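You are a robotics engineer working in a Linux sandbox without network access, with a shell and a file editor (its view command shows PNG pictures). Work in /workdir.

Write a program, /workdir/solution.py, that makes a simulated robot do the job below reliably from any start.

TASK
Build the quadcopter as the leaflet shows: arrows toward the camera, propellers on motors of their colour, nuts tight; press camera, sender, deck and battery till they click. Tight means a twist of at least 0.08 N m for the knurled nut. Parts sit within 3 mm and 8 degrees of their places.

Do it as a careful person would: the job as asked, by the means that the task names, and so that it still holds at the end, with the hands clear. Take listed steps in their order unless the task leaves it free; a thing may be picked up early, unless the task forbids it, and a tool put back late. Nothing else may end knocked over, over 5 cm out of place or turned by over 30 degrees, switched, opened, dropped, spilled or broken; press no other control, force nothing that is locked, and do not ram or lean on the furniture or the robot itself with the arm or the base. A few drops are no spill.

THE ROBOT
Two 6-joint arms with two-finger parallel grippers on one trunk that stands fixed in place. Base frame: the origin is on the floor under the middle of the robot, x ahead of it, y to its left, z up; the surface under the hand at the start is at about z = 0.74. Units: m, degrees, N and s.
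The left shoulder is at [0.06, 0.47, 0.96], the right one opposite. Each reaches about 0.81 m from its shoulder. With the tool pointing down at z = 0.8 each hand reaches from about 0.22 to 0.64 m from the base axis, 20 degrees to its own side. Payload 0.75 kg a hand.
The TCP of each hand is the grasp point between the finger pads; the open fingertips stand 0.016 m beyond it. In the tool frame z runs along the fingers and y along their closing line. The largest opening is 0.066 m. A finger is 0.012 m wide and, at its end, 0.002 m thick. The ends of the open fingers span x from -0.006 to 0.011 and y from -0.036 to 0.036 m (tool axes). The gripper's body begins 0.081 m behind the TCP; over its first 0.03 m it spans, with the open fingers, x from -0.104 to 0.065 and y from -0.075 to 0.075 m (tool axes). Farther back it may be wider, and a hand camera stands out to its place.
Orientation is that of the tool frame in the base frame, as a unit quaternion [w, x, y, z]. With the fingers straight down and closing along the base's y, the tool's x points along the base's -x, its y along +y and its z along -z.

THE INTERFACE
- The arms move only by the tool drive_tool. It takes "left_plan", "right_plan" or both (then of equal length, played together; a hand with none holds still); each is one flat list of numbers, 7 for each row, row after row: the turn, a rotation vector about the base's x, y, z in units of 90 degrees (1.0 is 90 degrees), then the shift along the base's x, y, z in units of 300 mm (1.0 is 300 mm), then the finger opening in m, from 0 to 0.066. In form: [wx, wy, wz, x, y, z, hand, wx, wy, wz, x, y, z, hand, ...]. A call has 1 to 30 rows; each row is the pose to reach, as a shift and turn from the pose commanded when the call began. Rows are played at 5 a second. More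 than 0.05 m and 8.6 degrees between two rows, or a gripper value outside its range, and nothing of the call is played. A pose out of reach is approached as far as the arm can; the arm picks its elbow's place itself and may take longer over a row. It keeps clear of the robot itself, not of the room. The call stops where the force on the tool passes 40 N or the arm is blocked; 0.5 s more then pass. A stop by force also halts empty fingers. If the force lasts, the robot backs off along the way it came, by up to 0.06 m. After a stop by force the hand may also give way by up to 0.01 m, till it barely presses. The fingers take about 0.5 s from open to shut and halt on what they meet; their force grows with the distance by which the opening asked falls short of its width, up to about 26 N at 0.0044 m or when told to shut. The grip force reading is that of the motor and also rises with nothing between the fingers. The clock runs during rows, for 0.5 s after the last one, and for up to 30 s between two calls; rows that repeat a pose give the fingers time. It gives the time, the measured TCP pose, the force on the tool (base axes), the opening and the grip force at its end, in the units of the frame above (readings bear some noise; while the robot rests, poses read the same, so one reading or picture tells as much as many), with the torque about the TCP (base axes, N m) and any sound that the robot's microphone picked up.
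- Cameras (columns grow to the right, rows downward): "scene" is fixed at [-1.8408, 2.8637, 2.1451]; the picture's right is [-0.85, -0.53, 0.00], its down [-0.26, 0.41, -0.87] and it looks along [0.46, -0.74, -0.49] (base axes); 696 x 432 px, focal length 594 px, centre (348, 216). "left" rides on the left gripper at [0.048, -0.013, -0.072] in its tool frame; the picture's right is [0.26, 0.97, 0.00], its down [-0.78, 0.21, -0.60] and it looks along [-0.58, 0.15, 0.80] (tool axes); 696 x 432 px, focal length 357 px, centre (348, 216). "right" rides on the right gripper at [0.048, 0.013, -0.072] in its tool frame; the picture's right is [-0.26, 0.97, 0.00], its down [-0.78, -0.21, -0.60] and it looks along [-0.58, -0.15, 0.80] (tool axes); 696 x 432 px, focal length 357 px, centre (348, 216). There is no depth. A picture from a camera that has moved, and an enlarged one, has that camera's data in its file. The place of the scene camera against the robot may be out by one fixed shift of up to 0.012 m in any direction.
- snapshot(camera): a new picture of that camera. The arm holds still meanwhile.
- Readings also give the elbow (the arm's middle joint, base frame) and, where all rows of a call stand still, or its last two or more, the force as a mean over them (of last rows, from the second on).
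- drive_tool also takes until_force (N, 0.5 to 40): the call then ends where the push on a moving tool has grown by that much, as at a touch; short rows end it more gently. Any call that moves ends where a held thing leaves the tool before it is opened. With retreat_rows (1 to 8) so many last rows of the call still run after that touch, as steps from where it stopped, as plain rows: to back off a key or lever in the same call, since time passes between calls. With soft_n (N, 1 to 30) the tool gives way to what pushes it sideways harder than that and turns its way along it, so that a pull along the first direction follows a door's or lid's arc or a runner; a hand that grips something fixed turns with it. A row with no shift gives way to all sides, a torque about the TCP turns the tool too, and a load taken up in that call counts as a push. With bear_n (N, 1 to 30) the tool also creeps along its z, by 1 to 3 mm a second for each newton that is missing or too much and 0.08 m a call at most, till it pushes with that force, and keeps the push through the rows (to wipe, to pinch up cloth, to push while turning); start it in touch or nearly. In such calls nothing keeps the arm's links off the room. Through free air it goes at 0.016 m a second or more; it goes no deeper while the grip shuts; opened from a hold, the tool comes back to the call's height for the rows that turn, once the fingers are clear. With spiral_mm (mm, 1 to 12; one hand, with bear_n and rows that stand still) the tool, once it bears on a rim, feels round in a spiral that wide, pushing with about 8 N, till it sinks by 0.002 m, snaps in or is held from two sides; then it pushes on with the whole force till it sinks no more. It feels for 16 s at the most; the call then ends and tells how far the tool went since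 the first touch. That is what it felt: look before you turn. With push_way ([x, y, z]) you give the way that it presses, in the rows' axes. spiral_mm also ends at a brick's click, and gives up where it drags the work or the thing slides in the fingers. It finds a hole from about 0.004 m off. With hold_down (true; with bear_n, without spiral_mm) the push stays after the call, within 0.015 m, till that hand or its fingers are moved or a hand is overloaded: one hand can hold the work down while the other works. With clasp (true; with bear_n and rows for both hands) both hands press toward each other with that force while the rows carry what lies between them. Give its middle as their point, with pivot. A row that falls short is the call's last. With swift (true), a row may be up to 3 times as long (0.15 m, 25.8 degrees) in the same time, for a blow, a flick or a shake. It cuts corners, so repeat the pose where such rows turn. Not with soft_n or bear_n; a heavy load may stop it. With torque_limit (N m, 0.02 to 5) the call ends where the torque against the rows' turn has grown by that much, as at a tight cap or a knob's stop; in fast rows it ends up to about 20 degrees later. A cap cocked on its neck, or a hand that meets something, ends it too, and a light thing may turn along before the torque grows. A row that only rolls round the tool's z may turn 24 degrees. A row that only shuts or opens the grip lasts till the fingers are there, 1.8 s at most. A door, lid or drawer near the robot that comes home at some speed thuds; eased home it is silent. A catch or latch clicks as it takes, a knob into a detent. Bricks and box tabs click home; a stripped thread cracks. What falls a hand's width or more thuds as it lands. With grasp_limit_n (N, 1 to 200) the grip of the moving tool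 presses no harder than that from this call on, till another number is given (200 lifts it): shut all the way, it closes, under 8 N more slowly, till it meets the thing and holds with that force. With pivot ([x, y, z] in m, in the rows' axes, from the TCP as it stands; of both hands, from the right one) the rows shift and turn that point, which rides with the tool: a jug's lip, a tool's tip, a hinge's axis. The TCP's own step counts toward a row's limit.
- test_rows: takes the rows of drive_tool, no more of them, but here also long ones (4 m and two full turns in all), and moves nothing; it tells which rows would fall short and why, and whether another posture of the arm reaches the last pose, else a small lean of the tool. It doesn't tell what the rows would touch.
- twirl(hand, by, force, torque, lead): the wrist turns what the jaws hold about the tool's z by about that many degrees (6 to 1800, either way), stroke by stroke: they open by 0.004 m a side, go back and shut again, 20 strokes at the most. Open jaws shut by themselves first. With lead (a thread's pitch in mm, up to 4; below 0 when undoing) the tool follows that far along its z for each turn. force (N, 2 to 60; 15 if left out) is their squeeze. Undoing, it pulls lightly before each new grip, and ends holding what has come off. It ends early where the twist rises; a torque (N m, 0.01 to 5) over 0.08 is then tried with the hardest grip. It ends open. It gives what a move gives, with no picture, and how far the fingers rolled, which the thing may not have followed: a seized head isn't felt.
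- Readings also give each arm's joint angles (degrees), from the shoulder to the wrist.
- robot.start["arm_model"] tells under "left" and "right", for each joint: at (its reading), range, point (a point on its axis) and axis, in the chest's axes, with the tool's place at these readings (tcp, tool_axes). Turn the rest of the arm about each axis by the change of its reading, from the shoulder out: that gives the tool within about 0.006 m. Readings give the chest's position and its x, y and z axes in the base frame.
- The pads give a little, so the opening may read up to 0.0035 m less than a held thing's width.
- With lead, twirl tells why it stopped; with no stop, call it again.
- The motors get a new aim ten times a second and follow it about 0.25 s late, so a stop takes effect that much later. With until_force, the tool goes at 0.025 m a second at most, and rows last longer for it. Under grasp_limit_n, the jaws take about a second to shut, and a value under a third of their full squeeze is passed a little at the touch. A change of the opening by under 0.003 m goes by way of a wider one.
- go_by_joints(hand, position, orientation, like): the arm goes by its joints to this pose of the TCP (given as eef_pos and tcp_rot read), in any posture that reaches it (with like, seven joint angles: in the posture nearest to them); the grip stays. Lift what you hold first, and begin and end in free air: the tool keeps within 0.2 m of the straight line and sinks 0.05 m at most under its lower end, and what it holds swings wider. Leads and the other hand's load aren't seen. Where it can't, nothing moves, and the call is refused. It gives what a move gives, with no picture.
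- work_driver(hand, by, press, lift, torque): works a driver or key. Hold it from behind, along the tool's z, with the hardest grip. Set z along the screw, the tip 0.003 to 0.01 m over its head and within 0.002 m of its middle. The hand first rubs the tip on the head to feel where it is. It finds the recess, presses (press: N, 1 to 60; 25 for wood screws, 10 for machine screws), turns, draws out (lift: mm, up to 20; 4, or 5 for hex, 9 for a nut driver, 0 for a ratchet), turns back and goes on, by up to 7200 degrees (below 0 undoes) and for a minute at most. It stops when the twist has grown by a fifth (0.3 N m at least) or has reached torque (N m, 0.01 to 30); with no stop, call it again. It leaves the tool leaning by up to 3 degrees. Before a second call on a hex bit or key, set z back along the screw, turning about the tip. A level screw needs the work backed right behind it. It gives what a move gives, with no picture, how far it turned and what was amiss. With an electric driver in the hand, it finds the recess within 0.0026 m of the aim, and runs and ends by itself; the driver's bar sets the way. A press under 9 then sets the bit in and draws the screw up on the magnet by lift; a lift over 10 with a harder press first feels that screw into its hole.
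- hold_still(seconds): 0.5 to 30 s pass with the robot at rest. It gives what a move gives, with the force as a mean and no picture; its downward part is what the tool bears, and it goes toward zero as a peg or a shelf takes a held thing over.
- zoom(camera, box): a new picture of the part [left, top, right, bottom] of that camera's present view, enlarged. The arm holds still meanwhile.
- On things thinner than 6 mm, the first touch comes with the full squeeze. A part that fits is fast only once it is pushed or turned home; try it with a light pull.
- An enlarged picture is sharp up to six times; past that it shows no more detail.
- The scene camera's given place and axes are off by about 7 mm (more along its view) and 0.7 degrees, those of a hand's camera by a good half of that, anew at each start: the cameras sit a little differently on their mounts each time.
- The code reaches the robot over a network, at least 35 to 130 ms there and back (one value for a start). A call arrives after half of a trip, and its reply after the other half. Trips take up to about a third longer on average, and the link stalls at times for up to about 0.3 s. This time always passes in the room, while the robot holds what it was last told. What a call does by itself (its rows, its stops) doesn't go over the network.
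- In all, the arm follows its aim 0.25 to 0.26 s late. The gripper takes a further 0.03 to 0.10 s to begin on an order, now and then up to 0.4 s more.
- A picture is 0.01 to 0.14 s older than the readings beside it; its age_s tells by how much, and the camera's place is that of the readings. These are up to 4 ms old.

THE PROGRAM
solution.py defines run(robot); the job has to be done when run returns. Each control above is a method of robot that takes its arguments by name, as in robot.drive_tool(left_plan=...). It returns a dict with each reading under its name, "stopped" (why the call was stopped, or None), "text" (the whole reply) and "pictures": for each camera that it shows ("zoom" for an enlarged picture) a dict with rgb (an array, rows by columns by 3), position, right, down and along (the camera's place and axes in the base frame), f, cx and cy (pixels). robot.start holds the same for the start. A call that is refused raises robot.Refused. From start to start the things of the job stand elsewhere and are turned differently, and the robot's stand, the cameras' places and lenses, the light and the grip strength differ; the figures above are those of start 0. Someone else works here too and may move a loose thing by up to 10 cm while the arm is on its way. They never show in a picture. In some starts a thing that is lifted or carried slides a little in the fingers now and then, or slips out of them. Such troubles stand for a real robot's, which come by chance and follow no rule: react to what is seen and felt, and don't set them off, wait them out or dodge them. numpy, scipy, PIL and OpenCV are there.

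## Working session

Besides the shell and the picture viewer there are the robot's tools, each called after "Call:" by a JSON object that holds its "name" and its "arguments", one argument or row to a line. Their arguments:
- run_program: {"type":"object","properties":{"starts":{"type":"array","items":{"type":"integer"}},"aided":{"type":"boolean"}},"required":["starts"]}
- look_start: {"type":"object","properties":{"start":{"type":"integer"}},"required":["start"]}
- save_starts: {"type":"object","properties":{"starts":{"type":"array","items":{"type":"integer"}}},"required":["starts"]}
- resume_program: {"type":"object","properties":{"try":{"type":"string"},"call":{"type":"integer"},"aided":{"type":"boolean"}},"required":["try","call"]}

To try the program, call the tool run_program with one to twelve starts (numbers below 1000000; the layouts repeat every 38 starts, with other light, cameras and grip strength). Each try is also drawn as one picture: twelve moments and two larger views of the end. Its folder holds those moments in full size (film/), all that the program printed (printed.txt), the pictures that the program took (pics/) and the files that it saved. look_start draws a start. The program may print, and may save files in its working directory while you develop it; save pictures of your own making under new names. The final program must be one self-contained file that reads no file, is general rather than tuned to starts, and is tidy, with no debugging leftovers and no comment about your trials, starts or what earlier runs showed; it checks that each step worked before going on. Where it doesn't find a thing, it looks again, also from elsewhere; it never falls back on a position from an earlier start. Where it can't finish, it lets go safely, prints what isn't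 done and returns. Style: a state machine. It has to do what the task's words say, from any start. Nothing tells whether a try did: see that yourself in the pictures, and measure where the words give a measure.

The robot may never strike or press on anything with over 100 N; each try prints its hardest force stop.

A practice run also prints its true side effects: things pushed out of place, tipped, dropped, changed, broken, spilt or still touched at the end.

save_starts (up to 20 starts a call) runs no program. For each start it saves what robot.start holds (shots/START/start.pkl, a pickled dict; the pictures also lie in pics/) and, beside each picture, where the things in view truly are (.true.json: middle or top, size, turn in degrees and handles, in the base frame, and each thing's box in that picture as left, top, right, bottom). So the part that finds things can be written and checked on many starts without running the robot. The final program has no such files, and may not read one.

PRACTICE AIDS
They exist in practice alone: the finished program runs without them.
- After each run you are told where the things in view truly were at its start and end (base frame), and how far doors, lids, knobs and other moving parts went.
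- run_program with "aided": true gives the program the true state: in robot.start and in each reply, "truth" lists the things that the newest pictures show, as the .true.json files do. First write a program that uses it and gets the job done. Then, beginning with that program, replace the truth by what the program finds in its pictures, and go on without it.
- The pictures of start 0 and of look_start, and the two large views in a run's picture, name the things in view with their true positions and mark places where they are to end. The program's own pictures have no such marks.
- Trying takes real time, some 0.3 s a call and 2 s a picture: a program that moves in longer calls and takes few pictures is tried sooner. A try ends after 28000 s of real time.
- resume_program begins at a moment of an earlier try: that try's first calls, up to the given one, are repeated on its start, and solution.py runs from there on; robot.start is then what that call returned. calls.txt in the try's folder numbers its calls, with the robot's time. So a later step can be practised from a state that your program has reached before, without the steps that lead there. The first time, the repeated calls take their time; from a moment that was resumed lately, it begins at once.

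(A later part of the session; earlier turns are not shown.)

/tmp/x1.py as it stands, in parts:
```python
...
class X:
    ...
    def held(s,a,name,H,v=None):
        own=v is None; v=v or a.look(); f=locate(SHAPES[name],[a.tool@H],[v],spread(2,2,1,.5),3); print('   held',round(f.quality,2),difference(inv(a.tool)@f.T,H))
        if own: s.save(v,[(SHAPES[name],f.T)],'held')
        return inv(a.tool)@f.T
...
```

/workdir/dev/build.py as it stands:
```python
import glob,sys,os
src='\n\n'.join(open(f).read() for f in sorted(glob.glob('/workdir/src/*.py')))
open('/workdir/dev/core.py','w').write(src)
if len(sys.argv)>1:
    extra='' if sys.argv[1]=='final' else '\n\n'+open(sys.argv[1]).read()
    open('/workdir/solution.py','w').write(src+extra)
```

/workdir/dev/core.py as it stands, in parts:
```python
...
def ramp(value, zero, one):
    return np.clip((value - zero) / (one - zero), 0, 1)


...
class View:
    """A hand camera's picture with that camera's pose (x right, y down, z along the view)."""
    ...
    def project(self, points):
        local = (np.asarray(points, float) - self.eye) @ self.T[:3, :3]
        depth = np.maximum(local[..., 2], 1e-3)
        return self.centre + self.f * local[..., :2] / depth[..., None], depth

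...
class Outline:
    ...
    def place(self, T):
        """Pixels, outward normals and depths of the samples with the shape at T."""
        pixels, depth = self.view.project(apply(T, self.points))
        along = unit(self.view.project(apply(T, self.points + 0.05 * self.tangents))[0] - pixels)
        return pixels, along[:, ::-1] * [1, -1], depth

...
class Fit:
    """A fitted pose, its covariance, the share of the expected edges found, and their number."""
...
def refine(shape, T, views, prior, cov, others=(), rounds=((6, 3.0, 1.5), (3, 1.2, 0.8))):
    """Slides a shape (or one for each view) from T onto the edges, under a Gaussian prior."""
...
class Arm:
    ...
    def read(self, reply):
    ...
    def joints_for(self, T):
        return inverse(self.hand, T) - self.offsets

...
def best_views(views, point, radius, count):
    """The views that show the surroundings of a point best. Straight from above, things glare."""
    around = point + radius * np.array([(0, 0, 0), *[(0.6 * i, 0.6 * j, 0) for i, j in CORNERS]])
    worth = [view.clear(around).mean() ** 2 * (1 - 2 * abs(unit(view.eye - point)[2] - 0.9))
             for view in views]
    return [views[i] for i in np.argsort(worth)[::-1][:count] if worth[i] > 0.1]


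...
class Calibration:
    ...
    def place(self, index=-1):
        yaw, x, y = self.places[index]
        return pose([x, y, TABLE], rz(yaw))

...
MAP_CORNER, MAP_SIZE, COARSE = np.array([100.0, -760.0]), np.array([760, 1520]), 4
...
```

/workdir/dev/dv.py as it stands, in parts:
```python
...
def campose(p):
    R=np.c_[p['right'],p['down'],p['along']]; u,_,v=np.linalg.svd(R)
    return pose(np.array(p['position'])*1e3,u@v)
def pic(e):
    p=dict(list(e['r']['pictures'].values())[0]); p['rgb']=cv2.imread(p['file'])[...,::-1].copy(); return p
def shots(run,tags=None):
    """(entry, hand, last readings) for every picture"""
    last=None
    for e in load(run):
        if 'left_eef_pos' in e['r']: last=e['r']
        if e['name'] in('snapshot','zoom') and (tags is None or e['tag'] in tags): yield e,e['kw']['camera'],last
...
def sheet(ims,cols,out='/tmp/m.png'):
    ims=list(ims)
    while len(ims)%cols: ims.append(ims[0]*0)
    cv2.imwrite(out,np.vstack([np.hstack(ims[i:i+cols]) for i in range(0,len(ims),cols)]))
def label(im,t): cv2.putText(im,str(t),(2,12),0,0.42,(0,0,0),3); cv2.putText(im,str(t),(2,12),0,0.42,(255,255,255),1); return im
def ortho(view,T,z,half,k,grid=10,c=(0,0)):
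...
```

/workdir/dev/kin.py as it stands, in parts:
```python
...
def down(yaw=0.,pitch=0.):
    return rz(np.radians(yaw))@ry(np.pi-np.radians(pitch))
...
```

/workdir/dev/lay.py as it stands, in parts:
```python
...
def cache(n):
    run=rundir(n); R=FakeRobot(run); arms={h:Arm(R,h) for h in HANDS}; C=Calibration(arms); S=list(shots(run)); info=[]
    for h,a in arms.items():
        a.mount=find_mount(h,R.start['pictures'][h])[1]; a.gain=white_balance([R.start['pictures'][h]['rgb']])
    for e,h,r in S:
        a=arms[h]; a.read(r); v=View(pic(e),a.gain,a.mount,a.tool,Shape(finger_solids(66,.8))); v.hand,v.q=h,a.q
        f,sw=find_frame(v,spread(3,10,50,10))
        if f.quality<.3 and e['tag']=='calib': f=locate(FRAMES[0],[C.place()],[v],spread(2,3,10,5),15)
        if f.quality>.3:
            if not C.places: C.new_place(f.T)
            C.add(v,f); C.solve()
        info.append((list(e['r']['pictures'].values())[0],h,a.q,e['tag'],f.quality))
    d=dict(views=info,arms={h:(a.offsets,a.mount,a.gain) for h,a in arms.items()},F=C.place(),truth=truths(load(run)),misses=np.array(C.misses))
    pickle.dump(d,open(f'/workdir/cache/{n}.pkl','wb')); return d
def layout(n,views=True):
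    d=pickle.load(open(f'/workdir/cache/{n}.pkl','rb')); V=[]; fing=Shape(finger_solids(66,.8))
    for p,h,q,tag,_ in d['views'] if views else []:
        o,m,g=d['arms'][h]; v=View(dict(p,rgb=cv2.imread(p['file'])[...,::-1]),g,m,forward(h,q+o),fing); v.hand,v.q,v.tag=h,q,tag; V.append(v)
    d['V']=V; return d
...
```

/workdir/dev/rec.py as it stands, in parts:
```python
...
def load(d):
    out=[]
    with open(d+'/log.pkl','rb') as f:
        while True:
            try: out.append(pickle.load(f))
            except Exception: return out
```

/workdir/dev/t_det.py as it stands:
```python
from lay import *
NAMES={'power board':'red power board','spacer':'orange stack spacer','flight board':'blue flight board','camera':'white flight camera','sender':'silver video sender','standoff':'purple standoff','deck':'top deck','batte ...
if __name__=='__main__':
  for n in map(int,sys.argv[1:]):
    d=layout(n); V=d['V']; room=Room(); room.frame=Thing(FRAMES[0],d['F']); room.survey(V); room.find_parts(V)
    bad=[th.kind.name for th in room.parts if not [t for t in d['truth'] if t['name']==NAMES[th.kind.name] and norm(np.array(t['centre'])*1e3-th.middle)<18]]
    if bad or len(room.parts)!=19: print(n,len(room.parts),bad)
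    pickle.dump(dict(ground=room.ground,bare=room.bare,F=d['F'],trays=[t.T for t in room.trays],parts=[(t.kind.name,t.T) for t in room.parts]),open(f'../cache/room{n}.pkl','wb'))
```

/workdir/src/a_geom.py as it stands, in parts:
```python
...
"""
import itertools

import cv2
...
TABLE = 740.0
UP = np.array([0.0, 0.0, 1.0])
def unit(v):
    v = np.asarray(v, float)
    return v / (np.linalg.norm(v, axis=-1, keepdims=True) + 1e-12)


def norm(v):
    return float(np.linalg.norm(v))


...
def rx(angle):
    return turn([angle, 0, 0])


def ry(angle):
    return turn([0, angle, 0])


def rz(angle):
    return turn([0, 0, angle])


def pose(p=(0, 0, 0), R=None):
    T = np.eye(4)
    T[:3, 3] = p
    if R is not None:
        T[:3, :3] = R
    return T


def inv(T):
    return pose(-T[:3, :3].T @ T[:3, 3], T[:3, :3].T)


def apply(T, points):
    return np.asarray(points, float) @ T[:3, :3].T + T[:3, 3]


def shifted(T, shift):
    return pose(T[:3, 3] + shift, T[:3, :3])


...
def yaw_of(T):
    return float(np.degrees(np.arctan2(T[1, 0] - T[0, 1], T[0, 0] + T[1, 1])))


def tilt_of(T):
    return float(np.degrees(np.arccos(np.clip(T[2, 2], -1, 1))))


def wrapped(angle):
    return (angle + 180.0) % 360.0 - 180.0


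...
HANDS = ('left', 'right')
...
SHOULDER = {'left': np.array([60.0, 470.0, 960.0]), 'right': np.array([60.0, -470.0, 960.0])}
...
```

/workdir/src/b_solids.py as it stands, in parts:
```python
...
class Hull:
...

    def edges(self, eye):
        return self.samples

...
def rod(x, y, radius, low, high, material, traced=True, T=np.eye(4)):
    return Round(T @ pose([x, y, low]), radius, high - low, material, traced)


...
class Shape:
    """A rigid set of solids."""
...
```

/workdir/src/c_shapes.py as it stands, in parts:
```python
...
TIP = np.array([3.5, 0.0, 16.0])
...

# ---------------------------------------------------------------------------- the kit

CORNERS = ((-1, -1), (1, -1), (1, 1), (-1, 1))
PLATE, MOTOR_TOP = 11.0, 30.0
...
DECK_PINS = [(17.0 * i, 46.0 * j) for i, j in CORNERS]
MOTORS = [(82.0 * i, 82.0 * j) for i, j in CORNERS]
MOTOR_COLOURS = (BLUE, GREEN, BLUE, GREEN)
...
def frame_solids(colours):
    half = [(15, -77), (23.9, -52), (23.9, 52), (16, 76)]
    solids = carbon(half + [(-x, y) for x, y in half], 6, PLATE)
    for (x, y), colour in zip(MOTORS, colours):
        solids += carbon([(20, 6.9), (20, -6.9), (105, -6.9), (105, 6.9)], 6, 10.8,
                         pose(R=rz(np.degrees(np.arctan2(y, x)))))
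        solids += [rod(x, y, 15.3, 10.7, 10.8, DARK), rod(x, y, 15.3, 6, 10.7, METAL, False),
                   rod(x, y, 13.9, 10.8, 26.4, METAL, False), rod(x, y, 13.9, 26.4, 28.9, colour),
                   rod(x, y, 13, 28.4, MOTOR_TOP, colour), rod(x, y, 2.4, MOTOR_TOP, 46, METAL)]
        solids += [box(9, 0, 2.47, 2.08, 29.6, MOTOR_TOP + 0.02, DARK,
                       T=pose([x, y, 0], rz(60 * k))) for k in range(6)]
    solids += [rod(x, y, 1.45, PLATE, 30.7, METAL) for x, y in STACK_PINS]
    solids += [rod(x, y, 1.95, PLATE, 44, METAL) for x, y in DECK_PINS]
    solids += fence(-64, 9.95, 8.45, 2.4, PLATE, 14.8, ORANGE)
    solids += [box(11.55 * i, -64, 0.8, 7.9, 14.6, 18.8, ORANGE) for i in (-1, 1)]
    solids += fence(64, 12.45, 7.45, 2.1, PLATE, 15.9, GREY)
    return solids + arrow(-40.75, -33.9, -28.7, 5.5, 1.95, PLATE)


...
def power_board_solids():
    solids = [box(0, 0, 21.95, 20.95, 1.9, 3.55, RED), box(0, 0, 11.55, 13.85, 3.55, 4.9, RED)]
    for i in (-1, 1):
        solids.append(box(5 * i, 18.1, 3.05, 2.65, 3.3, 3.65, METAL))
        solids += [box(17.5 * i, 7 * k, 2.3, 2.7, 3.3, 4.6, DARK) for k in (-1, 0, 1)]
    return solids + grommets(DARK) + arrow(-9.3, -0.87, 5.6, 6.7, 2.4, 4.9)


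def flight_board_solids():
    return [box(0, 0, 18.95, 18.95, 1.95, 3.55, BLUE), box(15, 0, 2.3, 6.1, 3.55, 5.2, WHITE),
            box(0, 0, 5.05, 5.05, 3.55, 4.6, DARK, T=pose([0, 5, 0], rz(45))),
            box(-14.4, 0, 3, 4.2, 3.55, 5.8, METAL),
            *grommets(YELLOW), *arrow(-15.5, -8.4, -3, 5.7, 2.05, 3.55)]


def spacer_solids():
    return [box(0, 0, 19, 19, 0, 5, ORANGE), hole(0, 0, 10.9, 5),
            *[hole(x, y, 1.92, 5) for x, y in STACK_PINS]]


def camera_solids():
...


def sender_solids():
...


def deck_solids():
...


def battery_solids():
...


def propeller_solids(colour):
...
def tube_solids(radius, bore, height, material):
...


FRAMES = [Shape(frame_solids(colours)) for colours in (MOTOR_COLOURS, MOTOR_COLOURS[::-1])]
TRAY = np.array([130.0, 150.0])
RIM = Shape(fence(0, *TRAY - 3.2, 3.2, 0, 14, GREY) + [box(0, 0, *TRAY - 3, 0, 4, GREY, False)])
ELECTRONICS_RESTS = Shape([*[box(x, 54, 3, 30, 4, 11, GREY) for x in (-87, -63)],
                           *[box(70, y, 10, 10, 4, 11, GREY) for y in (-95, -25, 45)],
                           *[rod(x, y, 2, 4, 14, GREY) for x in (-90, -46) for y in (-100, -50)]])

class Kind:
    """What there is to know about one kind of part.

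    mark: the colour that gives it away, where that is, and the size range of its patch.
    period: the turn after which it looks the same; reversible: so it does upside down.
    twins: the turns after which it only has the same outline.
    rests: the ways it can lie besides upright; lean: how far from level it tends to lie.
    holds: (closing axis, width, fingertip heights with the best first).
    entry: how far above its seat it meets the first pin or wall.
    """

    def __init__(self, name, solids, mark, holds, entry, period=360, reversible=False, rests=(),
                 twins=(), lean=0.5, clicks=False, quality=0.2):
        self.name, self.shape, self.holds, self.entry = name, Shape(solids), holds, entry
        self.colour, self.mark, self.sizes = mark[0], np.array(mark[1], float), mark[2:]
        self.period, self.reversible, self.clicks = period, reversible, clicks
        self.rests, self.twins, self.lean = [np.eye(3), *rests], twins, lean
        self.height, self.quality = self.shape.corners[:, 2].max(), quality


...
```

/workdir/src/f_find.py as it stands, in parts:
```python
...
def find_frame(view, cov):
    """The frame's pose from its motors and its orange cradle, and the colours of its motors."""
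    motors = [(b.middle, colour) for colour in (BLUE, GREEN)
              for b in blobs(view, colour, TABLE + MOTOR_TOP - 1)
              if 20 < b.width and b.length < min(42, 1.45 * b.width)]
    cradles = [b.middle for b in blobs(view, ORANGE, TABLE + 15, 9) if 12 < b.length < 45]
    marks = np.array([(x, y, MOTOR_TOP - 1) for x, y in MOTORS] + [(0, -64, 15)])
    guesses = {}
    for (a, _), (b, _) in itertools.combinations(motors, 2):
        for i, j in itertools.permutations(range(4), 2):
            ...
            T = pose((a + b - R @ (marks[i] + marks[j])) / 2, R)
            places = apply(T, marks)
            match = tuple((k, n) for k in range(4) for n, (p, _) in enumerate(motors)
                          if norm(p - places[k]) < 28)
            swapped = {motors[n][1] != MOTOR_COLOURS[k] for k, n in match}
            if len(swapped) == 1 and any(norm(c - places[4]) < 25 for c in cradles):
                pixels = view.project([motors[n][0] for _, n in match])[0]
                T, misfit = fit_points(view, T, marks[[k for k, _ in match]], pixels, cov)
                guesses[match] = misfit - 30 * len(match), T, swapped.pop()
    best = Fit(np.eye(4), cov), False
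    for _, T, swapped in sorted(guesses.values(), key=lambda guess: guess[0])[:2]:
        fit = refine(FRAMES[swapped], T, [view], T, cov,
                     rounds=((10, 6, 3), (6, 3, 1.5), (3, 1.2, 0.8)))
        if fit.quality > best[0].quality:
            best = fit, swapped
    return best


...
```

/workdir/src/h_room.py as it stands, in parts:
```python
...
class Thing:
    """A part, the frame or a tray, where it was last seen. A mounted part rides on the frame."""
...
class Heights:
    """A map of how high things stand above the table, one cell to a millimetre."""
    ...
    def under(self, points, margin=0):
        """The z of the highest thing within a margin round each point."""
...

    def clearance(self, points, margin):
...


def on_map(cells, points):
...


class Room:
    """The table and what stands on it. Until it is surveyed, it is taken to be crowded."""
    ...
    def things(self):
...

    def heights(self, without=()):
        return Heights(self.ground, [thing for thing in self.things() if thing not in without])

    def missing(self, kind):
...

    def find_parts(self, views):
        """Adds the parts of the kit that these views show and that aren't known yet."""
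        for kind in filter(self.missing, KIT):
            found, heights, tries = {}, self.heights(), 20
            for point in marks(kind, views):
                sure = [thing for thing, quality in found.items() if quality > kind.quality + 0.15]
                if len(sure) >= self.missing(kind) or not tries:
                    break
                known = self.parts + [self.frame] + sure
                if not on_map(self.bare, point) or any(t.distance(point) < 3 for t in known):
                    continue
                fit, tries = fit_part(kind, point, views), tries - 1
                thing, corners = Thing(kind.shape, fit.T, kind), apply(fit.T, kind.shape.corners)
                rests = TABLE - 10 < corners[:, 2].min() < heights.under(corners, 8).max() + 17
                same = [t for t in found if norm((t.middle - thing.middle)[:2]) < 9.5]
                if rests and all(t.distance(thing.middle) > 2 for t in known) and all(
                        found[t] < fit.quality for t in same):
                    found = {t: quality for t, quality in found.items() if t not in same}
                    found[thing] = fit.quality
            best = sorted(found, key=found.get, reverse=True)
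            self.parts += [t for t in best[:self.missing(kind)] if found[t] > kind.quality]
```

```bash
cd /workdir/dev && python - <<'E'
s=open('../src/a_geom.py').read()
s=s.replace("import itertools\n","import enum\nimport functools\nimport itertools\nfrom collections import namedtuple\n")
s=s.replace('''def shifted(T, shift):''','''def apply_all(poses, points):
    return points @ poses[:, :3, :3].transpose(0, 2, 1) + poses[:, None, :3, 3]


def raised(T, height):
    return T + pose(height * UP) - np.eye(4)


def shifted(T, shift):''')
s=s.replace('''def wrapped(angle):''','''def on_table(T):
    return pose([T[0, 3], T[1, 3], TABLE], rz(yaw_of(T)))


def wrapped(angle):''')
open('../src/a_geom.py','w').write(s)

s=open('../src/b_solids.py').read()
s=s.replace('''    def edges(self, eye):
        """All edge''','''    @functools.cached_property
    def points(self):
        """Points along the edges, some millimetres apart."""
        points = np.concatenate([self.corners] + [s.samples[:, 0] for s in self.solids])
        points = points[np.argsort(points[:, 2], kind='stable')]
        return points[np.unique(points // 7, axis=0, return_index=True)[1]]

    def edges(self, eye):
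        """All edge''')
open('../src/b_solids.py','w').write(s)

s=open('../src/c_shapes.py').read()
s=s.replace('''# ---------------------------------------------------------------------------- the kit
''','''def rectangle(x0, x1, y0, y1, z, spacing):
    xs, ys = (np.linspace(a, b, 2 + int(abs(b - a) / spacing)) for a, b in ((x0, x1), (y0, y1)))
    return [(x, y, z) for x in xs for y in ys if x in xs[[0, -1]] or y in ys[[0, -1]]]


@functools.lru_cache(None)
def gripper_points(shut, opened):
    """Points round the fingertips as they move between two openings, and round the rest."""
    def fingers(backs, spacing):
        return [point for back in backs for side in (-1, 1) for point in rectangle(
            -1.5 - 0.355 * back, 8.5 + 0.204 * back + 10 * (back > 47),
            side * (shut / 2 + 0.098 * back), side * (opened / 2 + min(1.55 + 0.435 * back, 25.5)),
            TIP[2] - back, spacing)]

    body = [point for x0, x1, y, z in ((-40, 25, 25, -81), (-72, 45, 50, -81), (-104, 65, 75, -81),
                                       (-135, 65, 75, -111), (-135, 65, 75, -160), (-60, 60, 60, -220))
            for point in rectangle(x0, x1, -y, y, z, 24)]
    return np.array(fingers((0, 4, 9, 15), 3.5)), np.array(fingers((22, 30, 40, 52, 66, 80), 9) + body)


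# ---------------------------------------------------------------------------- the kit
''')
s=s.replace("        solids += [rod(x, y, 15.3, 10.7, 10.8, DARK), rod(x, y, 15.3, 6, 10.7, METAL, False),","        solids += [rod(x, y, 7, 0, 6, METAL, False),\n                   rod(x, y, 15.3, 10.7, 10.8, DARK), rod(x, y, 15.3, 6, 10.7, METAL, False),")
s=s.replace("FRAMES = [Shape(frame_solids(colours)) for colours in (MOTOR_COLOURS, MOTOR_COLOURS[::-1])]\n","")
a=s.index('class Kind:')
s=s[:a]+'''Grasp = namedtuple('Grasp', 'T width cost')


def grasp_pose(yaw, pitch, height):
    """The tool's pose on a part, leaning about the line along which it closes."""
    R = rz(yaw) @ ry(180 - pitch)
    lean = R[:, 2] * [1, 1, 0]
    return pose((height + 3 * norm(lean)) * UP + 1.2 * lean - R @ TIP, R)


class Kind:
    """What there is to know about one kind of part.

    mark: the colour that gives it away, where that is, and the size range of its patch.
    holds: (yaw of the tool, width, fingertip heights with the best first).
    entry: how far above its seat it meets the first pin or wall.
    period: the turn after which it looks the same; reversible: so it does upside down.
    twins: the turns after which it only has the same outline.
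    rests: the ways it can lie besides upright; lean: how far from level it tends to lie.
    quality: the least share of its edges that must show for it to count as seen.
    """

    def __init__(self, name, solids, mark, holds, entry=0, period=360, reversible=False, twins=(),
                 rests=(), lean=0.5, clicks=False, quality=0.2):
        self.name, self.shape, self.holds, self.entry = name, Shape(solids), holds, entry
        self.colour, self.mark, self.sizes = mark[0], np.array(mark[1], float), mark[2:]
        self.period, self.twins, self.rests = period, twins, [np.eye(3), *rests]
        self.lean, self.clicks, self.quality = lean, clicks, quality
        self.height = self.shape.corners[:, 2].max()
        flips = [pose(), pose(self.height * UP, rx(180))][:1 + reversible]
        self.symmetries = np.array([pose(R=rz(yaw)) @ flip for flip in flips
                                    for yaw in range(0, 360, period or 15)])
        steepest = 90 if rests else 45
        self.grasps = [Grasp(grasp_pose(yaw + flip, pitch, height), width, 1.5 * rank)
                       for yaw, width, heights in holds for rank, height in enumerate(heights)
                       for flip in (0, 180)[:1 + (period == 360)]
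                       for pitch in range(-steepest, steepest + 1, 5)]


FRAMES = [Kind('frame', frame_solids(colours), (ORANGE, (0, -64, 15), 12, 45), [(90, 47.8, (5,))])
          for colours in (MOTOR_COLOURS, MOTOR_COLOURS[::-1])]
POWER_BOARD = Kind('power board', power_board_solids(), (RED, (0, 0, 4), 30, 62),
                   [(90, 43.9, (-0.3,)), (0, 41.9, (-0.3,))], 21, twins=(90, 180, 270))
SPACER = Kind('spacer', spacer_solids(), (ORANGE, (0, 0, 3), 30, 60), [(0, 38, (1.5,))], 15.4,
              period=90)
FLIGHT_BOARD = Kind('flight board', flight_board_solids(), (BLUE, (0, 0, 3), 25, 56),
                    [(90, 37.9, (-0.3,)), (0, 37.9, (-0.3,))], 10.4, twins=(90, 180, 270),
                    quality=0.16)
CAMERA = Kind('camera', camera_solids(), (WHITE, (0, 0, 10), 3, 24), [(90, 18.9, (12, 15.5))], 7.8,
              rests=(rx(-90), ry(90), ry(-90), ry(180)), clicks=True, quality=0.33)
SENDER = Kind('sender', sender_solids(), (RED, (0, 0, 40), 7, 24),
              [(90, 24, (8, 11)), (0, 13.8, (8, 11))], 4.9, period=180, rests=(rx(90), ry(90)),
              clicks=True, quality=0.33)
STANDOFF = Kind('standoff', tube_solids(4.95, 2.4, 28, PURPLE), (PURPLE, (0, 0, 14), 7, 60),
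                [(0, 9.9, (18, 22))], 35, period=0, reversible=True, rests=(rx(90),))
DECK = Kind('deck', deck_solids(), (ORANGE, (0, 0, 8), 65, 105), [(90, 41.8, (6, 8.5))], 7,
            period=180, lean=5, clicks=True)
PROPELLERS = {colour: Kind(name + ' propeller', propeller_solids(colour),
                           (colour, (0, 0, 4), 105, 145), [(0, 13.7, (3,))], 17, period=180)
              for name, colour in (('blue', BLUE), ('green', GREEN))}
NUT = Kind('nut', tube_solids(8.3, 2.5, 12, METAL), (HOLE, (0, 0, 12), 1.5, 10),
           [(0, 16.6, (4, 7.5))], 4, period=0, reversible=True, quality=0.42)
BATTERY = Kind('battery', battery_solids(), (YELLOW, (0, 0, 18), 62, 115), [(90, 34.4, (16, 21))],
               9, period=180, lean=2, clicks=True)
KIT = {BATTERY: 1, DECK: 1, POWER_BOARD: 1, SPACER: 1, FLIGHT_BOARD: 1, PROPELLERS[BLUE]: 2,
       PROPELLERS[GREEN]: 2, SENDER: 1, STANDOFF: 4, NUT: 4, CAMERA: 1}
NUT_LOOSE, NUT_TIGHT = 43.0, 38.0


class Step:
    """One part's place on the frame, the part that sits there, and whether it is fast."""

    def __init__(self, kind, x, y, z):
        self.kind, self.seat, self.part, self.done = kind, pose([x, y, z]), None, False


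def leaflet(frame):
    """The steps in the leaflet's order."""
    colours = MOTOR_COLOURS if frame is FRAMES[0] else MOTOR_COLOURS[::-1]
    return [Step(POWER_BOARD, 0, 0, PLATE), Step(SPACER, 0, 0, 16.6), Step(FLIGHT_BOARD, 0, 0, 21.6),
            Step(CAMERA, 0, -64, PLATE), Step(SENDER, 0, 64, PLATE),
            *[Step(STANDOFF, x, y, PLATE) for x, y in DECK_PINS], Step(DECK, 0, 0, 39),
            *[Step(PROPELLERS[colour], x, y, MOTOR_TOP) for (x, y), colour in zip(MOTORS, colours)],
            *[Step(NUT, x, y, NUT_LOOSE) for x, y in MOTORS], Step(BATTERY, 0, 0, 42)]
'''
open('../src/c_shapes.py','w').write(s)

s=open('../src/f_find.py').read()
s=s.replace('''"""The frame's pose from its motors and its orange cradle, and the colours of its motors."""''','''"""The frame's pose from its motors and its orange cradle, and its kind."""''')
s=s.replace("misfit - 30 * len(match), T, swapped.pop()","misfit - 30 * len(match), T, FRAMES[swapped.pop()]").replace("best = Fit(np.eye(4), cov), False","best = Fit(np.eye(4), cov), None").replace("for _, T, swapped in sorted","for _, T, kind in sorted").replace("refine(FRAMES[swapped], T, [view], T, cov,\n                     rounds","refine(kind.shape, T, [view], T, cov, rounds").replace("best = fit, swapped","best = fit, kind")
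open('../src/f_find.py','w').write(s)

s=open('../src/h_room.py').read()
s=s.replace('''    def heights(self, without=()):''','''    def assembly(self):
        return [self.frame] + [part for part in self.parts if part.seat is not None]

    def loose(self, kind=None):
        return [part for part in self.parts if part.seat is None and kind in (None, part.kind)]

    def with_riders(self, thing):
        return self.assembly() if thing is self.frame else [thing]

    def put(self, thing, T):
        thing.T = T
        for rider in self.with_riders(thing)[1:]:
            rider.T = T @ rider.seat

    def around(self, thing):
        """The shapes and poses of what may hide a thing."""
        return [(other.shape, other.T) for other in self.things() if other is not thing
                and norm(other.middle - thing.middle) < other.shape.radius + thing.shape.radius + 30]

    def floor(self, points):
        """The z of the table or of a tray's floor under each point."""
        inside = [(np.abs(apply(inv(tray.T), points)[..., :2]) < TRAY).all(-1) for tray in self.trays]
        return TABLE + 4.0 * np.any(inside, axis=0)

    def heights(self, without=()):''')
s=s.replace('''            self.parts += [t for t in best[:self.missing(kind)] if found[t] > kind.quality]
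''','''            for thing in best[:self.missing(kind)]:
                if found[thing] > kind.quality:
                    sunk = self.floor(thing.middle) - apply(thing.T, kind.shape.corners)[:, 2].min()
                    thing.T = raised(thing.T, max(sunk, 0))
                    self.parts.append(thing)
''')
open('../src/h_room.py','w').write(s)
E
cat > ../src/i_plan.py <<'E'
# ---------------------------------------------------------------------------- planning

REGRASP, FRAME_MOVE, EASY_REACH = 4.0, 8.0, 572.0
FINGER_ROOM = ((13, 3, 0.0), (8, 1, 1.5), (5, 0, 5.0))

Move = namedtuple('Move', 'cost thing hand grasp start start_gap goal goal_gap index step')


class Planner:
    """Chooses the next pick and place. A leaning tool, tight room and each regrasp add cost."""

    def __init__(self, room, hands):
        self.room, self.hands = room, hands

    @staticmethod
    def finger_room(tools, width, heights):
        """For each tool pose, the cost of the room round it and how far the fingers may open."""
        cost, gap = np.full(len(tools), np.inf), np.zeros(len(tools))
        for extra, margin, price in FINGER_ROOM:
            tips, body = gripper_points(width + 2 * margin + 2, width + extra)
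            which = np.flatnonzero(np.isinf(cost))
            which = which[heights.clearance(apply_all(tools[which], tips), margin) > -1.8]
            which = which[heights.clearance(apply_all(tools[which], body), margin + 2) > margin]
            cost[which], gap[which] = price, extra
        return cost, gap

    def ways(self, kind, grasps, poses, heights):
        """Cost, finger gap and best symmetry of each grasp, for each pose of a part and each hand."""
        tools = poses[:, None, None] @ kind.symmetries[:, None] @ np.array([g.T for g in grasps])
        widths = np.broadcast_to([g.width for g in grasps], tools.shape[:3])
        tilt, roll = np.degrees(np.arccos(np.clip([-tools[..., 2, 2], tools[..., 2, 1]], -1, 1)))
        level = (tilt < 53) & (np.abs(roll - 90) < 30)
        cost, gap = np.full((2, *tilt.shape), np.inf), np.zeros(tilt.shape)
        for own, hand in zip(cost, self.hands):
            q = hand.joints_for(tools[level])
            strain = 0.002 * np.abs(q[:, 5]) + ramp(q[:, 2], 46, 38) + ramp(np.abs(q[:, 5]), 155, 169)
            reached = hand.reaches(tools[level]) & hand.reaches(raised(tools[level], 50), 28)
            own[level] = np.where(reached, strain, np.inf)
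        for width in {g.width for g in grasps}:
            which = np.isfinite(cost).any(0) & (widths == width)
            price, gap[which] = self.finger_room(tools[which], width, heights)
            cost[:, which] += price
        cost += (tilt / 20) ** 2 + ((roll - 90) / 15) ** 2 + [g.cost / 2 for g in grasps]
        best = cost.argmin(2)
        gap = gap[np.arange(len(poses))[:, None], best, np.arange(len(grasps))]
        return np.array([cost.min(2), gap, best]).transpose(0, 2, 1, 3)

    def spots(self, part, heights):
        """Free places to set a part down, upright or as it lies: between the hands and near it."""
        kind, side = part.kind, np.sign(part.T[1, 3])
        grid = np.array([(x, y, 0.0) for x in range(250, 600, 14) for y in range(-448, 449, 14)])
        grid[:, 2] = self.room.floor(grid)
        between = np.max([np.linalg.norm(grid - SHOULDER[hand], axis=1) for hand in HANDS], 0)
        near = np.linalg.norm(grid - [380, 250 * side, TABLE], axis=1)
        rest = max(kind.rests, key=lambda R: R[2] @ part.T[2, :3])
        turns = [rz(yaw) for yaw in range(0, kind.period or 1, 30)]
        if abs(part.T[2, 2]) < 0.7 and len(kind.rests) > 1:
            turns += [rz(yaw) @ (rest if kind.period else rx(90)) for yaw in range(0, 360, 30)]
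        poses = []
        for R in turns:
            middle = R @ kind.shape.middle * [1, 1, 0] + (kind.shape.corners @ R[2]).min() * UP
            points = grid[:, None] + kind.shape.points @ R.T - middle
            free = (heights.under(points, 10) <= grid[:, 2:]).all(1)
            free &= on_map(self.room.bare, points - [15, 0, 0]).all(1)
            for distance, count in ((between, 6), (near, 3)):
                left = free.copy()
                for _ in range(count):
                    if left.any():
                        point = grid[left][distance[left].argmin()]
                        left &= np.linalg.norm(grid - point, axis=1) > 30
                        poses.append(pose(point - middle, R))
        return np.array(poses).reshape(-1, 4, 4)

    def transfer(self, thing, goals, heights, extra=0.0):
        """The first move of the cheapest way to bring a thing to one of the goals, or None."""
        kind, grasps = thing.kind, thing.kind.grasps
        holder = [hand for hand in self.hands if hand.load is thing]
        grasps = grasps + [Grasp(inv(hand.hold), hand.held_width, 0) for hand in holder]
        start = self.ways(kind, grasps, thing.T[None], heights)[:, 0]
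        for hand in holder:
            start[0] = np.inf
            start[:, self.hands.index(hand), -1] = 0
        ends, extra = self.ways(kind, grasps, goals, heights), extra + np.zeros(len(goals))
        if thing is not self.room.frame and (start[0] + ends[0]).min(initial=np.inf) > REGRASP + 1:
            spots = self.spots(thing, heights)
            stops = self.ways(kind, grasps, spots, heights)
            onward = ends[0].min(0, initial=np.inf)
            for _ in range(2):
                rest = (stops[0] + onward).min((1, 2)) + REGRASP
                onward = np.minimum(onward, (stops[0] + rest[:, None, None]).min(0, initial=np.inf))
            goals, ends, extra = np.r_[goals, spots], np.hstack([ends, stops]), np.r_[extra, rest]
        total = start[0] + ends[0] + extra[:, None, None]
        if not np.isfinite(total).any():
            return None
        index, hand, grasp = np.unravel_index(total.argmin(), total.shape)
        (_, start_gap, first), (_, goal_gap, last) = start[:, hand, grasp], ends[:, index, hand, grasp]
        return Move(total.min(), thing, self.hands[hand], grasps[grasp],
                    thing.T @ kind.symmetries[int(first)], start_gap,
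                    goals[index] @ kind.symmetries[int(last)], goal_gap, index, None)

    def mounting(self, steps, without=()):
        """The cheapest move toward one of some steps of the same kind, or None."""
        frame = self.room.frame.T
        steps = [step for step in steps if step.kind is not NUT or any(
            hand.reaches(raised(frame @ step.seat @ grasp_pose(yaw, 0, 4), 15), 42)
            for hand in self.hands for yaw in (0, 180))]
        goals = np.array([frame @ step.seat for step in steps]).reshape(-1, 4, 4)
        parts = self.room.loose(steps[0].kind) if steps else []
        parts = [hand.load for hand in self.hands if hand.load in parts] or parts
        moves = [self.transfer(part, goals, self.room.heights([part, *without])) for part in parts]
        move = min(filter(None, moves), key=lambda move: move.cost, default=None)
        return move._replace(step=steps[move.index]) if move and move.index < len(steps) else move

    def clearing(self, part, keep_free=()):
        """A move that takes a loose part to a free spot, or None."""
        others = [thing for thing in self.room.things() if thing is not part]
        spots = self.spots(part, Heights(self.room.ground, others + list(keep_free)))
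        distance = np.linalg.norm(spots[:, :2, 3] - part.T[:2, 3], axis=1)
        extra = distance / 100 + 9 * (distance < 50) * bool(keep_free)
        return self.transfer(part, spots, self.room.heights([part]), extra)

    def unblocking(self, steps):
        """A move that takes away the neighbour that is in the way of the next step, or None."""
        for part in self.room.loose(steps[0].kind):
            for other in self.room.loose():
                gap = norm(other.middle - part.middle) - other.shape.radius - part.shape.radius
                if other is not part and gap < 60 and self.mounting(steps, [other]):
                    move = self.clearing(other, [part])
                    if move:
                        return move
        return None

    def effort(self, places, steps):
        """A rough cost of the coming steps, for each place of the frame."""
        total = np.zeros(len(places))
        for order, step in enumerate(steps):
            costs, reaches = [], []
            for hand in HANDS:
                out = ((places @ step.seat)[:, :3, 3] - SHOULDER[hand]) * [1, 1, 0]
                reaches.append(np.linalg.norm(out, axis=1) - EASY_REACH)
                along = [np.abs((unit(out) * (places[:, :3, :3] @ rz(yaw)[:, 0])).sum(1))
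                         for hold in step.kind.holds
                         for yaw in range(hold[0], hold[0] + 180, step.kind.period or 15)]
                sine = reaches[-1] / (215 * np.max(along, 0) + 1)
                far = [norm((part.middle - SHOULDER[hand])[:2]) > 640
                       for part in self.room.loose(step.kind)] or [0]
                costs.append(2 * (np.degrees(np.arcsin(sine.clip(0, 1))) / 20) ** 2
                             + 5 * np.mean(far) + 0.3 * ramp(reaches[-1], -40, 0))
            unturnable = 12 * (step.kind is NUT) * (np.min(reaches, 0) > 0)
            total += 0.9 ** order * np.minimum(np.min(costs, 0) + unturnable, 14)
        return total

    def frame_places(self):
        """The places where the frame could stand, and which loose parts are in the way of each."""
        room, frame = self.room, self.room.frame
        points = np.concatenate([apply(inv(frame.T) @ t.T, t.shape.points) for t in room.assembly()])
        points = points[np.abs(points[:, :2]).max(1) > 75][::2]
        feet = np.array([(x, y, 0.0) for x, y in MOTORS])
        fixed, places = Heights(room.ground, room.trays), []
        for yaw in range(0, 360, 10):
            row = np.array([pose([x, y, TABLE]) for x in range(300, 561, 10)
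                            for y in range(-300, 301, 12)]) @ pose(R=rz(yaw))
            row = row[on_map(room.bare, apply_all(row, feet) - [24, 0, 0]).all(1)]
            places.append(row[fixed.clearance(apply_all(row, points), 9) > -1])
        places = np.concatenate(places)
        shadow, back = Heights(0 * room.ground, room.assembly()), frame.T @ np.linalg.inv(places)
        blocked = [(shadow.under(apply_all(back @ part.T, part.shape.points), 12) > TABLE).any(1)
                   for part in room.loose()]
        return places, np.array(blocked).reshape(-1, len(places)).T

    def relocating(self, steps, ready, needed):
        """A move toward a place of the frame that is better, or one that works at all, or None."""
        room, frame, here = self.room, self.room.frame, self.room.frame.T
        places, blocked = self.frame_places()
        in_hand = any(hand.load is frame for hand in self.hands)
        extra = (self.effort(places, steps) + (np.inf if in_hand else 5.0) ** blocked.any(1) - 1
                 + 2 * blocked.sum(1) + np.linalg.norm(places - here, axis=(1, 2)) / 200
                 + 0.2 * np.linalg.norm(places[:, :2, 0] - here[:2, 0], axis=1))
        limit = np.inf if needed else self.effort(here[None], steps)[0] - FRAME_MOVE
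        for _ in range(6):
            best = np.argsort(extra)[:400]
            best = best[extra[best] < limit]
            move = self.transfer(frame, places[best], room.heights(room.assembly()), extra[best])
            if not move or move.cost > limit:
                return None
            index = best[move.index]
            in_the_way = list(itertools.compress(room.loose(), blocked[index]))
            room.put(frame, places[index])
            ghost = [Thing(thing.shape, thing.T) for thing in room.assembly()]
            works = (not ready or any(part.kind is ready[0].kind for part in in_the_way)
                     or self.mounting(ready, in_the_way))
            room.put(frame, here)
            if works and in_the_way:
                ghost += [Thing(frame.shape, shifted(places[index], [8 * i, 8 * j, 0]))
                          for i, j in CORNERS]
                moves = [self.clearing(part, ghost) for part in in_the_way]
                works, move = all(moves), moves[0]
            if works:
                return move
            alike = np.linalg.norm((places - places[index]) @ [100, 0, 0, 1], axis=1) < 35
            extra[alike] = np.inf
        return None

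    def plan(self, steps):
        """The next move for the steps that are still to do, or None."""
        ready = [step for step in steps if step.kind is steps[0].kind and not step.part]
        for hand in self.hands:
            if hand.load is self.room.frame:
                return self.relocating(steps, [], True)
            if hand.load:
                return (hand.load.kind is steps[0].kind and self.mounting(ready)
                        or self.clearing(hand.load))
        move = self.mounting(ready)
        return (self.relocating(steps, ready, False) or move or self.unblocking(ready)
                or self.relocating(steps, ready, True))
E
cat > t_plan.py <<'E'
from lay import *
K={k.name:k for k in KIT}
class FA(Arm):
    def __init__(s,h): s.hand=h; s.offsets=np.zeros(6); s.load=None
def mkroom(n):
    d=pickle.load(open(f'../cache/room{n}.pkl','rb')); room=Room(); room.ground,room.bare=d['ground'],d['bare']; room.frame=Thing(FRAMES[0].shape,d['F'],FRAMES[0])
    room.trays=[Thing(s,T) for s,T in zip((RIM,RIM,ELECTRONICS_RESTS),d['trays'])]; room.parts=[]
    for k,T in d['parts']:
        th=Thing(K[k].shape,T,K[k]); th.T=raised(T,max(0,room.floor(th.middle)-apply(T,th.shape.corners)[:,2].min())); room.parts.append(th)
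    return room
if __name__=='__main__':
  for n in map(int,sys.argv[1:]):
    room=mkroom(n); P=Planner(room,[FA(h) for h in HANDS]); steps=leaflet(FRAMES[0]); out=[]; t0=time.time(); F=room.frame.T
    for it in range(45):
        todo=[s for s in steps if not s.done]
        if not todo: break
        m=P.plan(todo)
        if not m: out.append('FAIL '+todo[0].kind.name); break
        a,b=(round(180-tilt_of(T@m.grasp.T)) for T in(m.start,m.goal)); nm=m.thing.kind.name[:2]
        tag=f"{nm}{m.hand.hand[0].upper()}{a}{'/'+str(b) if abs(a-b)>3 else ''}{'!'*(int(m.start_gap<13)+int(m.start_gap<8))}{'?'*(int(m.goal_gap<13)+int(m.goal_gap<8))}"
        room.put(m.thing,m.goal)
        if m.step: m.step.part=m.thing; m.step.done=True; m.thing.seat=m.step.seat; out.append(tag if max(a,b)>15 or '!' in tag or '?' in tag else '.')
        else: out.append(f"[{tag}>{m.goal[0,3]:.0f},{m.goal[1,3]:.0f}]")
    print(n,f"({F[0,3]:.0f},{F[1,3]:.0f})",' '.join(out).replace('. ','.'),f'{time.time()-t0:.0f}s',flush=True)
E
sed -i 's/locate(FRAMES\[0\],/locate(FRAMES[0].shape,/' lay.py; sed -i 's/Thing(FRAMES\[0\],d\[.F.\])/Thing(FRAMES[0].shape,d["F"],FRAMES[0])/' t_det.py
python build.py; python t_plan.py 0 1
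```

```text
0 (445,56) [frL0>360,36] ....seL5!? .......[frL0>360,-12] .....nuR25 . 20s
1 (382,-122) [frR0>390,-84] poL20! spL20 [flL4>348,14] ......[stL0>320,0] .deR31 ....[frR0>370,-144] ...nuR0! [baL0>306,0] . 24s
```

```bash
cd /workdir/dev && (python t_plan.py $(seq 2 19) >/tmp/a 2>&1 & python t_plan.py $(seq 20 37) >/tmp/b 2>&1; wait); cat /tmp/a /tmp/b | cut -c1-330
```

```text
2 (474,-90) [frR0>390,-48] ....seL5? ..[frR0>390,-84] ..deL21 ......nuR10! nuL45!! baL21 24s
3 (536,-110) [caL5>334,79] [frR10>420,-48] ..flL30 caR10? ...stR20 stL25 deL21 ..[blR25>334,126] ...[frR0>440,-132] ...[baL0>376,14] . 20s
4 (548,-95) [frR15>410,-60] poL20 spL19 [flL10>446,182] ..seL30 ...stL25 deL15/20 ..blR34 ..[frR0>410,-84] ...[baL1>390,0] . 16s
5 (522,-10) [frR35>440,60] ...caL15? ...[frL5>380,-12] ..FAIL deck 13s
6 (504,64) [frL10>390,24] ....[seL0>334,0] .......[blR1>292,-70] ..grR20 .[frL0>400,12] .... 19s
7 (445,-66) [frR0>400,-36] .......[frR0>370,-96] ..deL19 .....nuR0! nuR10! nuL0! baL20 17s
8 (514,-131) [frR0>390,-84] poL25 spL20 flL19 ....[frR0>360,-84] ........[frR0>370,-60] .... 20s
9 (469,-61) [frR5>420,0] ....[frR5>420,-36] ...stL20 stL25 ...[blR30>334,140] ....[frR5>420,0] nuR20 nuR25 . 14s
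10 (458,-88) [frR0>370,-60] poL20? ..[caL0>292,-33] ....stL20 stL40/50 deL16/10! ..blR20 ..[frR0>370,-60] .nuR0! nuR25 . 27s
11 (430,-83) [frR0>380,-24] ...[caL20>362,229] .[seL0>362,28] seR5? ...stL25 ....grR40 ...[nuR5>362,28] .. 17s
12 (471,-61) [frR5>360,-12] ....seL10? ...stL25 ....grR25 ...nuR25 . 15s
13 (465,-50) [frR5>350,-12] ............[blR5>446,-28] .....nuR20! . 17s
14 (468,-22) [frL20>420,24] ....seL10?? ...[stL0>397,264] stL40/50 ...blR20 [grR1>432,-98] grL30 .[frL5>420,0] ..nuR25 . 25s
15 (444,-34) [frR5>390,0] ....seL10?? ........[grR1?>278,0] grL0! ...[nuR0>278,0] .. 18s
16 (553,-43) [baL1>376,406] [nuL0>418,42] [frR20>420,-12] ....FAIL sender 14s
17 (485,-103) [frR0>390,-84] poL20? spL20? flL25 .[seL0>376,0] ...stL25 [stL0>320,0] .[deL1>334,0] ....grR20 ..[frR0>370,-60] ... 27s
18 (472,-111) [frR0>400,-84] poL19 spL20 [flL1>334,14] .....[frR0>390,-84] .stL20 deL20 ........baL17 23s
19 (487,-60) [frR5>360,-36] ....[seL0>348,14] ....stL20 ....grR20 ...nuR45!! . 20s
20 (501,-25) [frL25>360,-24] ...caL15? .........grR25 ...nuR25 . 19s
21 (536,49) [frL15>410,24] ....seL10? ........[frL5>420,0] ..[frL5>440,48] ..[nuR30>348,-28] .. 21s
22 (469,-87) [frR0>400,-36] ....FAIL sender 13s
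23 (426,-20) [frR5>370,24] ....[seL35>404,280] .........[grR5>334,-70] ....nuR35 . 17s
24 (493,44) [frL10>410,48] .........[frL0>390,0] ...[blR0?>278,0] blL0! ....nuR20! . 17s
25 (465,-63) [frR0>380,-36] ....[seL0>278,-42] ....stL20 ..[frR0>370,-48] ......nuR20 . 19s
26 (498,18) [frL20>410,48] ........[frL0>360,24] .....[grR0>376,-98] grL25 ...[nuR5>348,-28] .. 20s
27 (467,-180) .spR25 [flL8>320,-42] .[caL0>278,-5] .[seR10>387,-229] seR50/40 ..[frR0>360,-108] ..deL20 ....[frR0>390,-144] ...nuR40 [baL5>292,-70] . 26s
28 (493,-41) [frR10>370,24] ........stL40/50 ....[grR5>334,-70] ....nuR35 . 22s
29 (467,13) [frL15>380,-12] ....seL1! .......[blR20>474,14] .....nuR30 FAIL battery 15s
30 (503,49) [frL10>400,60] ...caL5? .......[nuR0>292,-42] [frL5>360,-36] ......nuR20 . 16s
31 (406,-52) [frR0>370,0] ....[seL50/40!>404,238] seL10? ...stL25 deL13/0! ...grR35 .nuR10! nuR35 nuR40 . 22s
32 (558,35) poL40 spL40 flL40!? caL20 FAIL sender 6s
33 (498,-48) [caL0>352,53] [frR15>360,-12] ....seL10? ........grR25 ...nuR25 . 18s
34 (534,-82) [stL0>404,28] [nuR0>404,-84] [nuR0>432,-98] [caL0>337,108] [frR15>410,-24] ..[flL4>432,224] .[caL0>331,108] caR15? ....stL25 ...[grR24>432,70] ...[frR0>460,-108] ...[baL1>362,56] . 32s
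35 (530,-105) [seR0>348,-84] [frR5>430,-72] poL25 spL25 [flL10>418,182] flL25 .....[stL0>320,28] .deL25 .blR30 ...[frR0>410,-48] ...baL20 24s
36 (474,-35) [frR10>380,0] ....seL10? ........[grR0>404,-98] grL25 ...nuR45 . 23s
37 (442,-65) [frR0>360,-12] ...caR20 ........[blR20>474,0] blL20 ....nuR25 . 17s
```

```bash
cd /workdir/dev && cat > t_map.py <<'E'
from t_plan import *
ims=[]
for a in sys.argv[1:]:
    n,name=a.split(':'); n=int(n); room=mkroom(n); P=Planner(room,[FA(h) for h in HANDS]); k=[k for k in KIT if k.name.startswith(name)][0]
    c=lambda p:P.ways(k,k.grasps,p.T[None],room.heights([p]))[0].min()
    p=max(room.loose(k),key=c); H=room.heights().cells; i,j=(p.middle[:2]-MAP_CORNER).astype(int)
    im=cv2.applyColorMap(np.uint8(np.clip(H[i-70:i+70,j-70:j+70].T[::-1].astype(int)*5,0,255)),cv2.COLORMAP_JET)
    v=best_views(layout(n)['V'],p.middle,50,1)[0]
    ims+=[label(cv2.resize(im,None,fx=1.6,fy=1.6,interpolation=0),f'{a} {c(p):.1f} {p.middle.round()}'),ortho(v,pose(p.middle*[1,1,0]),752,70,1.6,200)]
sheet(ims,6)
E
python t_map.py 5:deck 16:sender 22:sender 29:batt 2:nut 19:nut 36:nut 27:nut 31:nut
```

```text
(no output)
```

View /tmp/m.png

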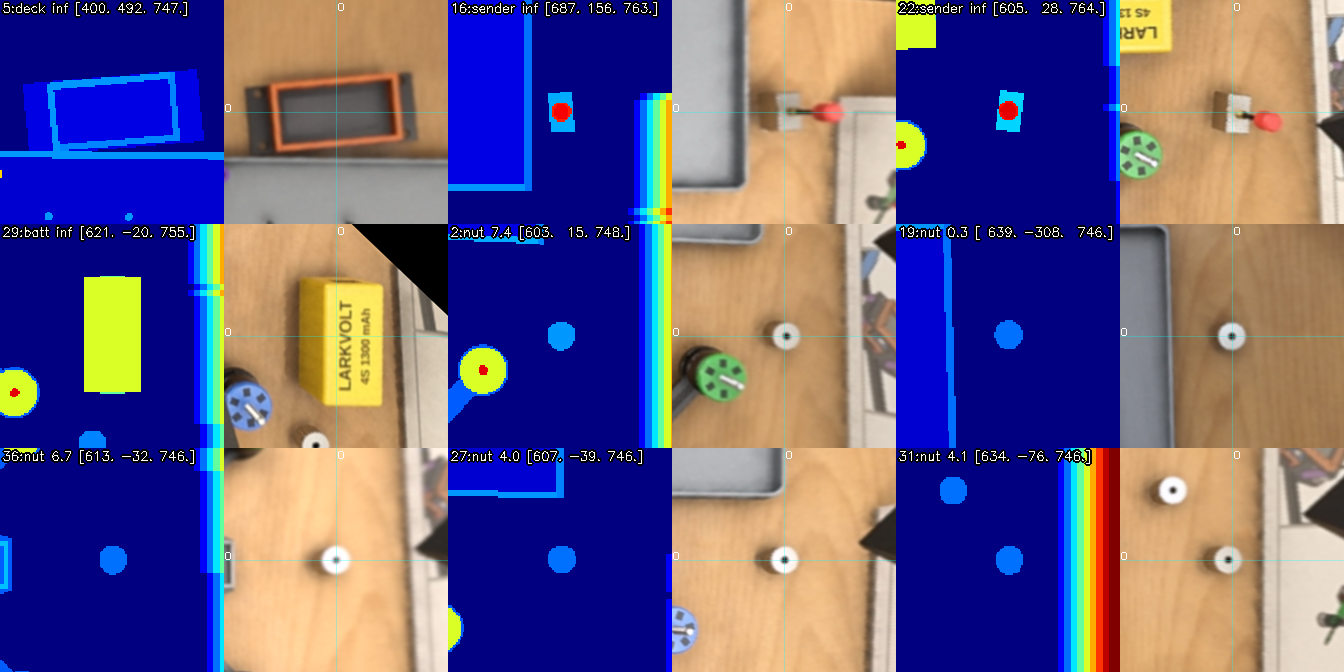

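```bash
cd /workdir/dev && python - <<'E'
s=open('../src/c_shapes.py').read()
s=s.replace("def grasp_pose(yaw, pitch, height):","def grasp_pose(yaw, pitch, height, aside=0.0):").replace("* UP + 1.2 * lean - R @ TIP, R)","* UP + 1.2 * lean + aside * rz(yaw)[:, 0] - R @ TIP, R)")
s=s.replace("rests=(), lean=0.5, clicks=False, quality=0.2):","rests=(), lean=0.5, clicks=False, quality=0.2, aside=0):")
s=s.replace("""        self.grasps = [Grasp(grasp_pose(yaw + flip, pitch, height), width, 1.5 * rank)
""","""        self.grasps = [Grasp(grasp_pose(yaw + flip, pitch, height, off), width, 1.5 * rank + bool(off))
""").replace("""steepest + 1, 5)]""","""steepest + 1, 5) for off in {0, -aside, aside}]""")
s=s.replace("with the best first).\n","with the best first).\n    aside: how far off its middle it may be held.\n")
s=s.replace("clicks=True, quality=0.33)","clicks=True, quality=0.33, aside=3)").replace("lean=5, clicks=True)","lean=5, clicks=True, aside=22)").replace("lean=2, clicks=True)","lean=2, clicks=True, aside=9)")
open('../src/c_shapes.py','w').write(s)
s=open('../src/i_plan.py').read()
s=s.replace("ramp(q[:, 2], 46, 38)","3 * ramp(q[:, 2], 46, 24) ** 2").replace("hand.reaches(tools[level]) & hand.reaches(raised(tools[level], 50), 28)","hand.reaches(tools[level], 24) & hand.reaches(raised(tools[level], 50), 22)")
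s=s.replace("(5, 0, 5.0))","(5, 0, 5.0), (3, 0, 9.0))")
open('../src/i_plan.py','w').write(s)
E
python build.py; (python t_plan.py 5 16 2 19 >/tmp/a 2>&1 & python t_plan.py 22 29 32 31 >/tmp/b 2>&1; wait); cat /tmp/a /tmp/b | cut -c1-330
```

```text
5 (522,-10) [frR35>440,60] ...caL15? ...[frL0>380,-12] ..deL16!! ..[blR20>474,14] .....nuL30 . 18s
16 (553,-43) [baL1>376,406] [nuL0>418,42] [frR20>420,-12] ....FAIL sender 15s
2 (474,-90) [frR0>390,-48] ....seL5? ..[frR0>390,-84] .........nuR10! nuL45!! baL21 20s
19 (487,-60) [frR5>360,-36] ....seL15? ...stL20 ....grR20 ...nuR45!! . 21s
22 (469,-87) [frR0>400,-36] ....FAIL sender 25s
29 (467,13) [frL15>380,-12] ....seL1! .......[blR20>474,14] .....nuR25 FAIL battery 21s
32 (558,35) poL40 spL40 flL40!? caL20 FAIL sender 7s
31 (406,-52) [frR0>370,0] ....[seL50/40!>404,238] ....stL25 deL13/0! ...grR35 .nuR10! nuR35 nuR40 . 22s
```

```bash
cd /workdir/dev && cat > t_grip.py <<'E'
from dv import *
ims=[]
for e,h,r in shots('../runs/008_start1',['grip']):
    p=pic(e); v=View(p,np.ones(3),np.eye(4),campose(p)); o='right' if h=='left' else 'left'
    T=pose(np.array(r[o+'_eef_pos'])*1e3,Rotation.from_quat(np.roll(r[o+'_tcp_rot'],-1)).as_matrix())
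    im=np.uint8(255*(v.rgb[...,::-1]/255)**.55).copy(); w=r[o+'_width']*1e3
    for q in v.project(apply(T,gripper_points(w,w)[1]))[0]: cv2.circle(im,(int(q[0]),int(q[1])),1,(0,255,255),-1)
    ims.append(label(im,apply(inv(T),v.eye).round()))
print(len(ims)); sheet(ims[:6],2)
E
python t_grip.py
```

```text
12
```

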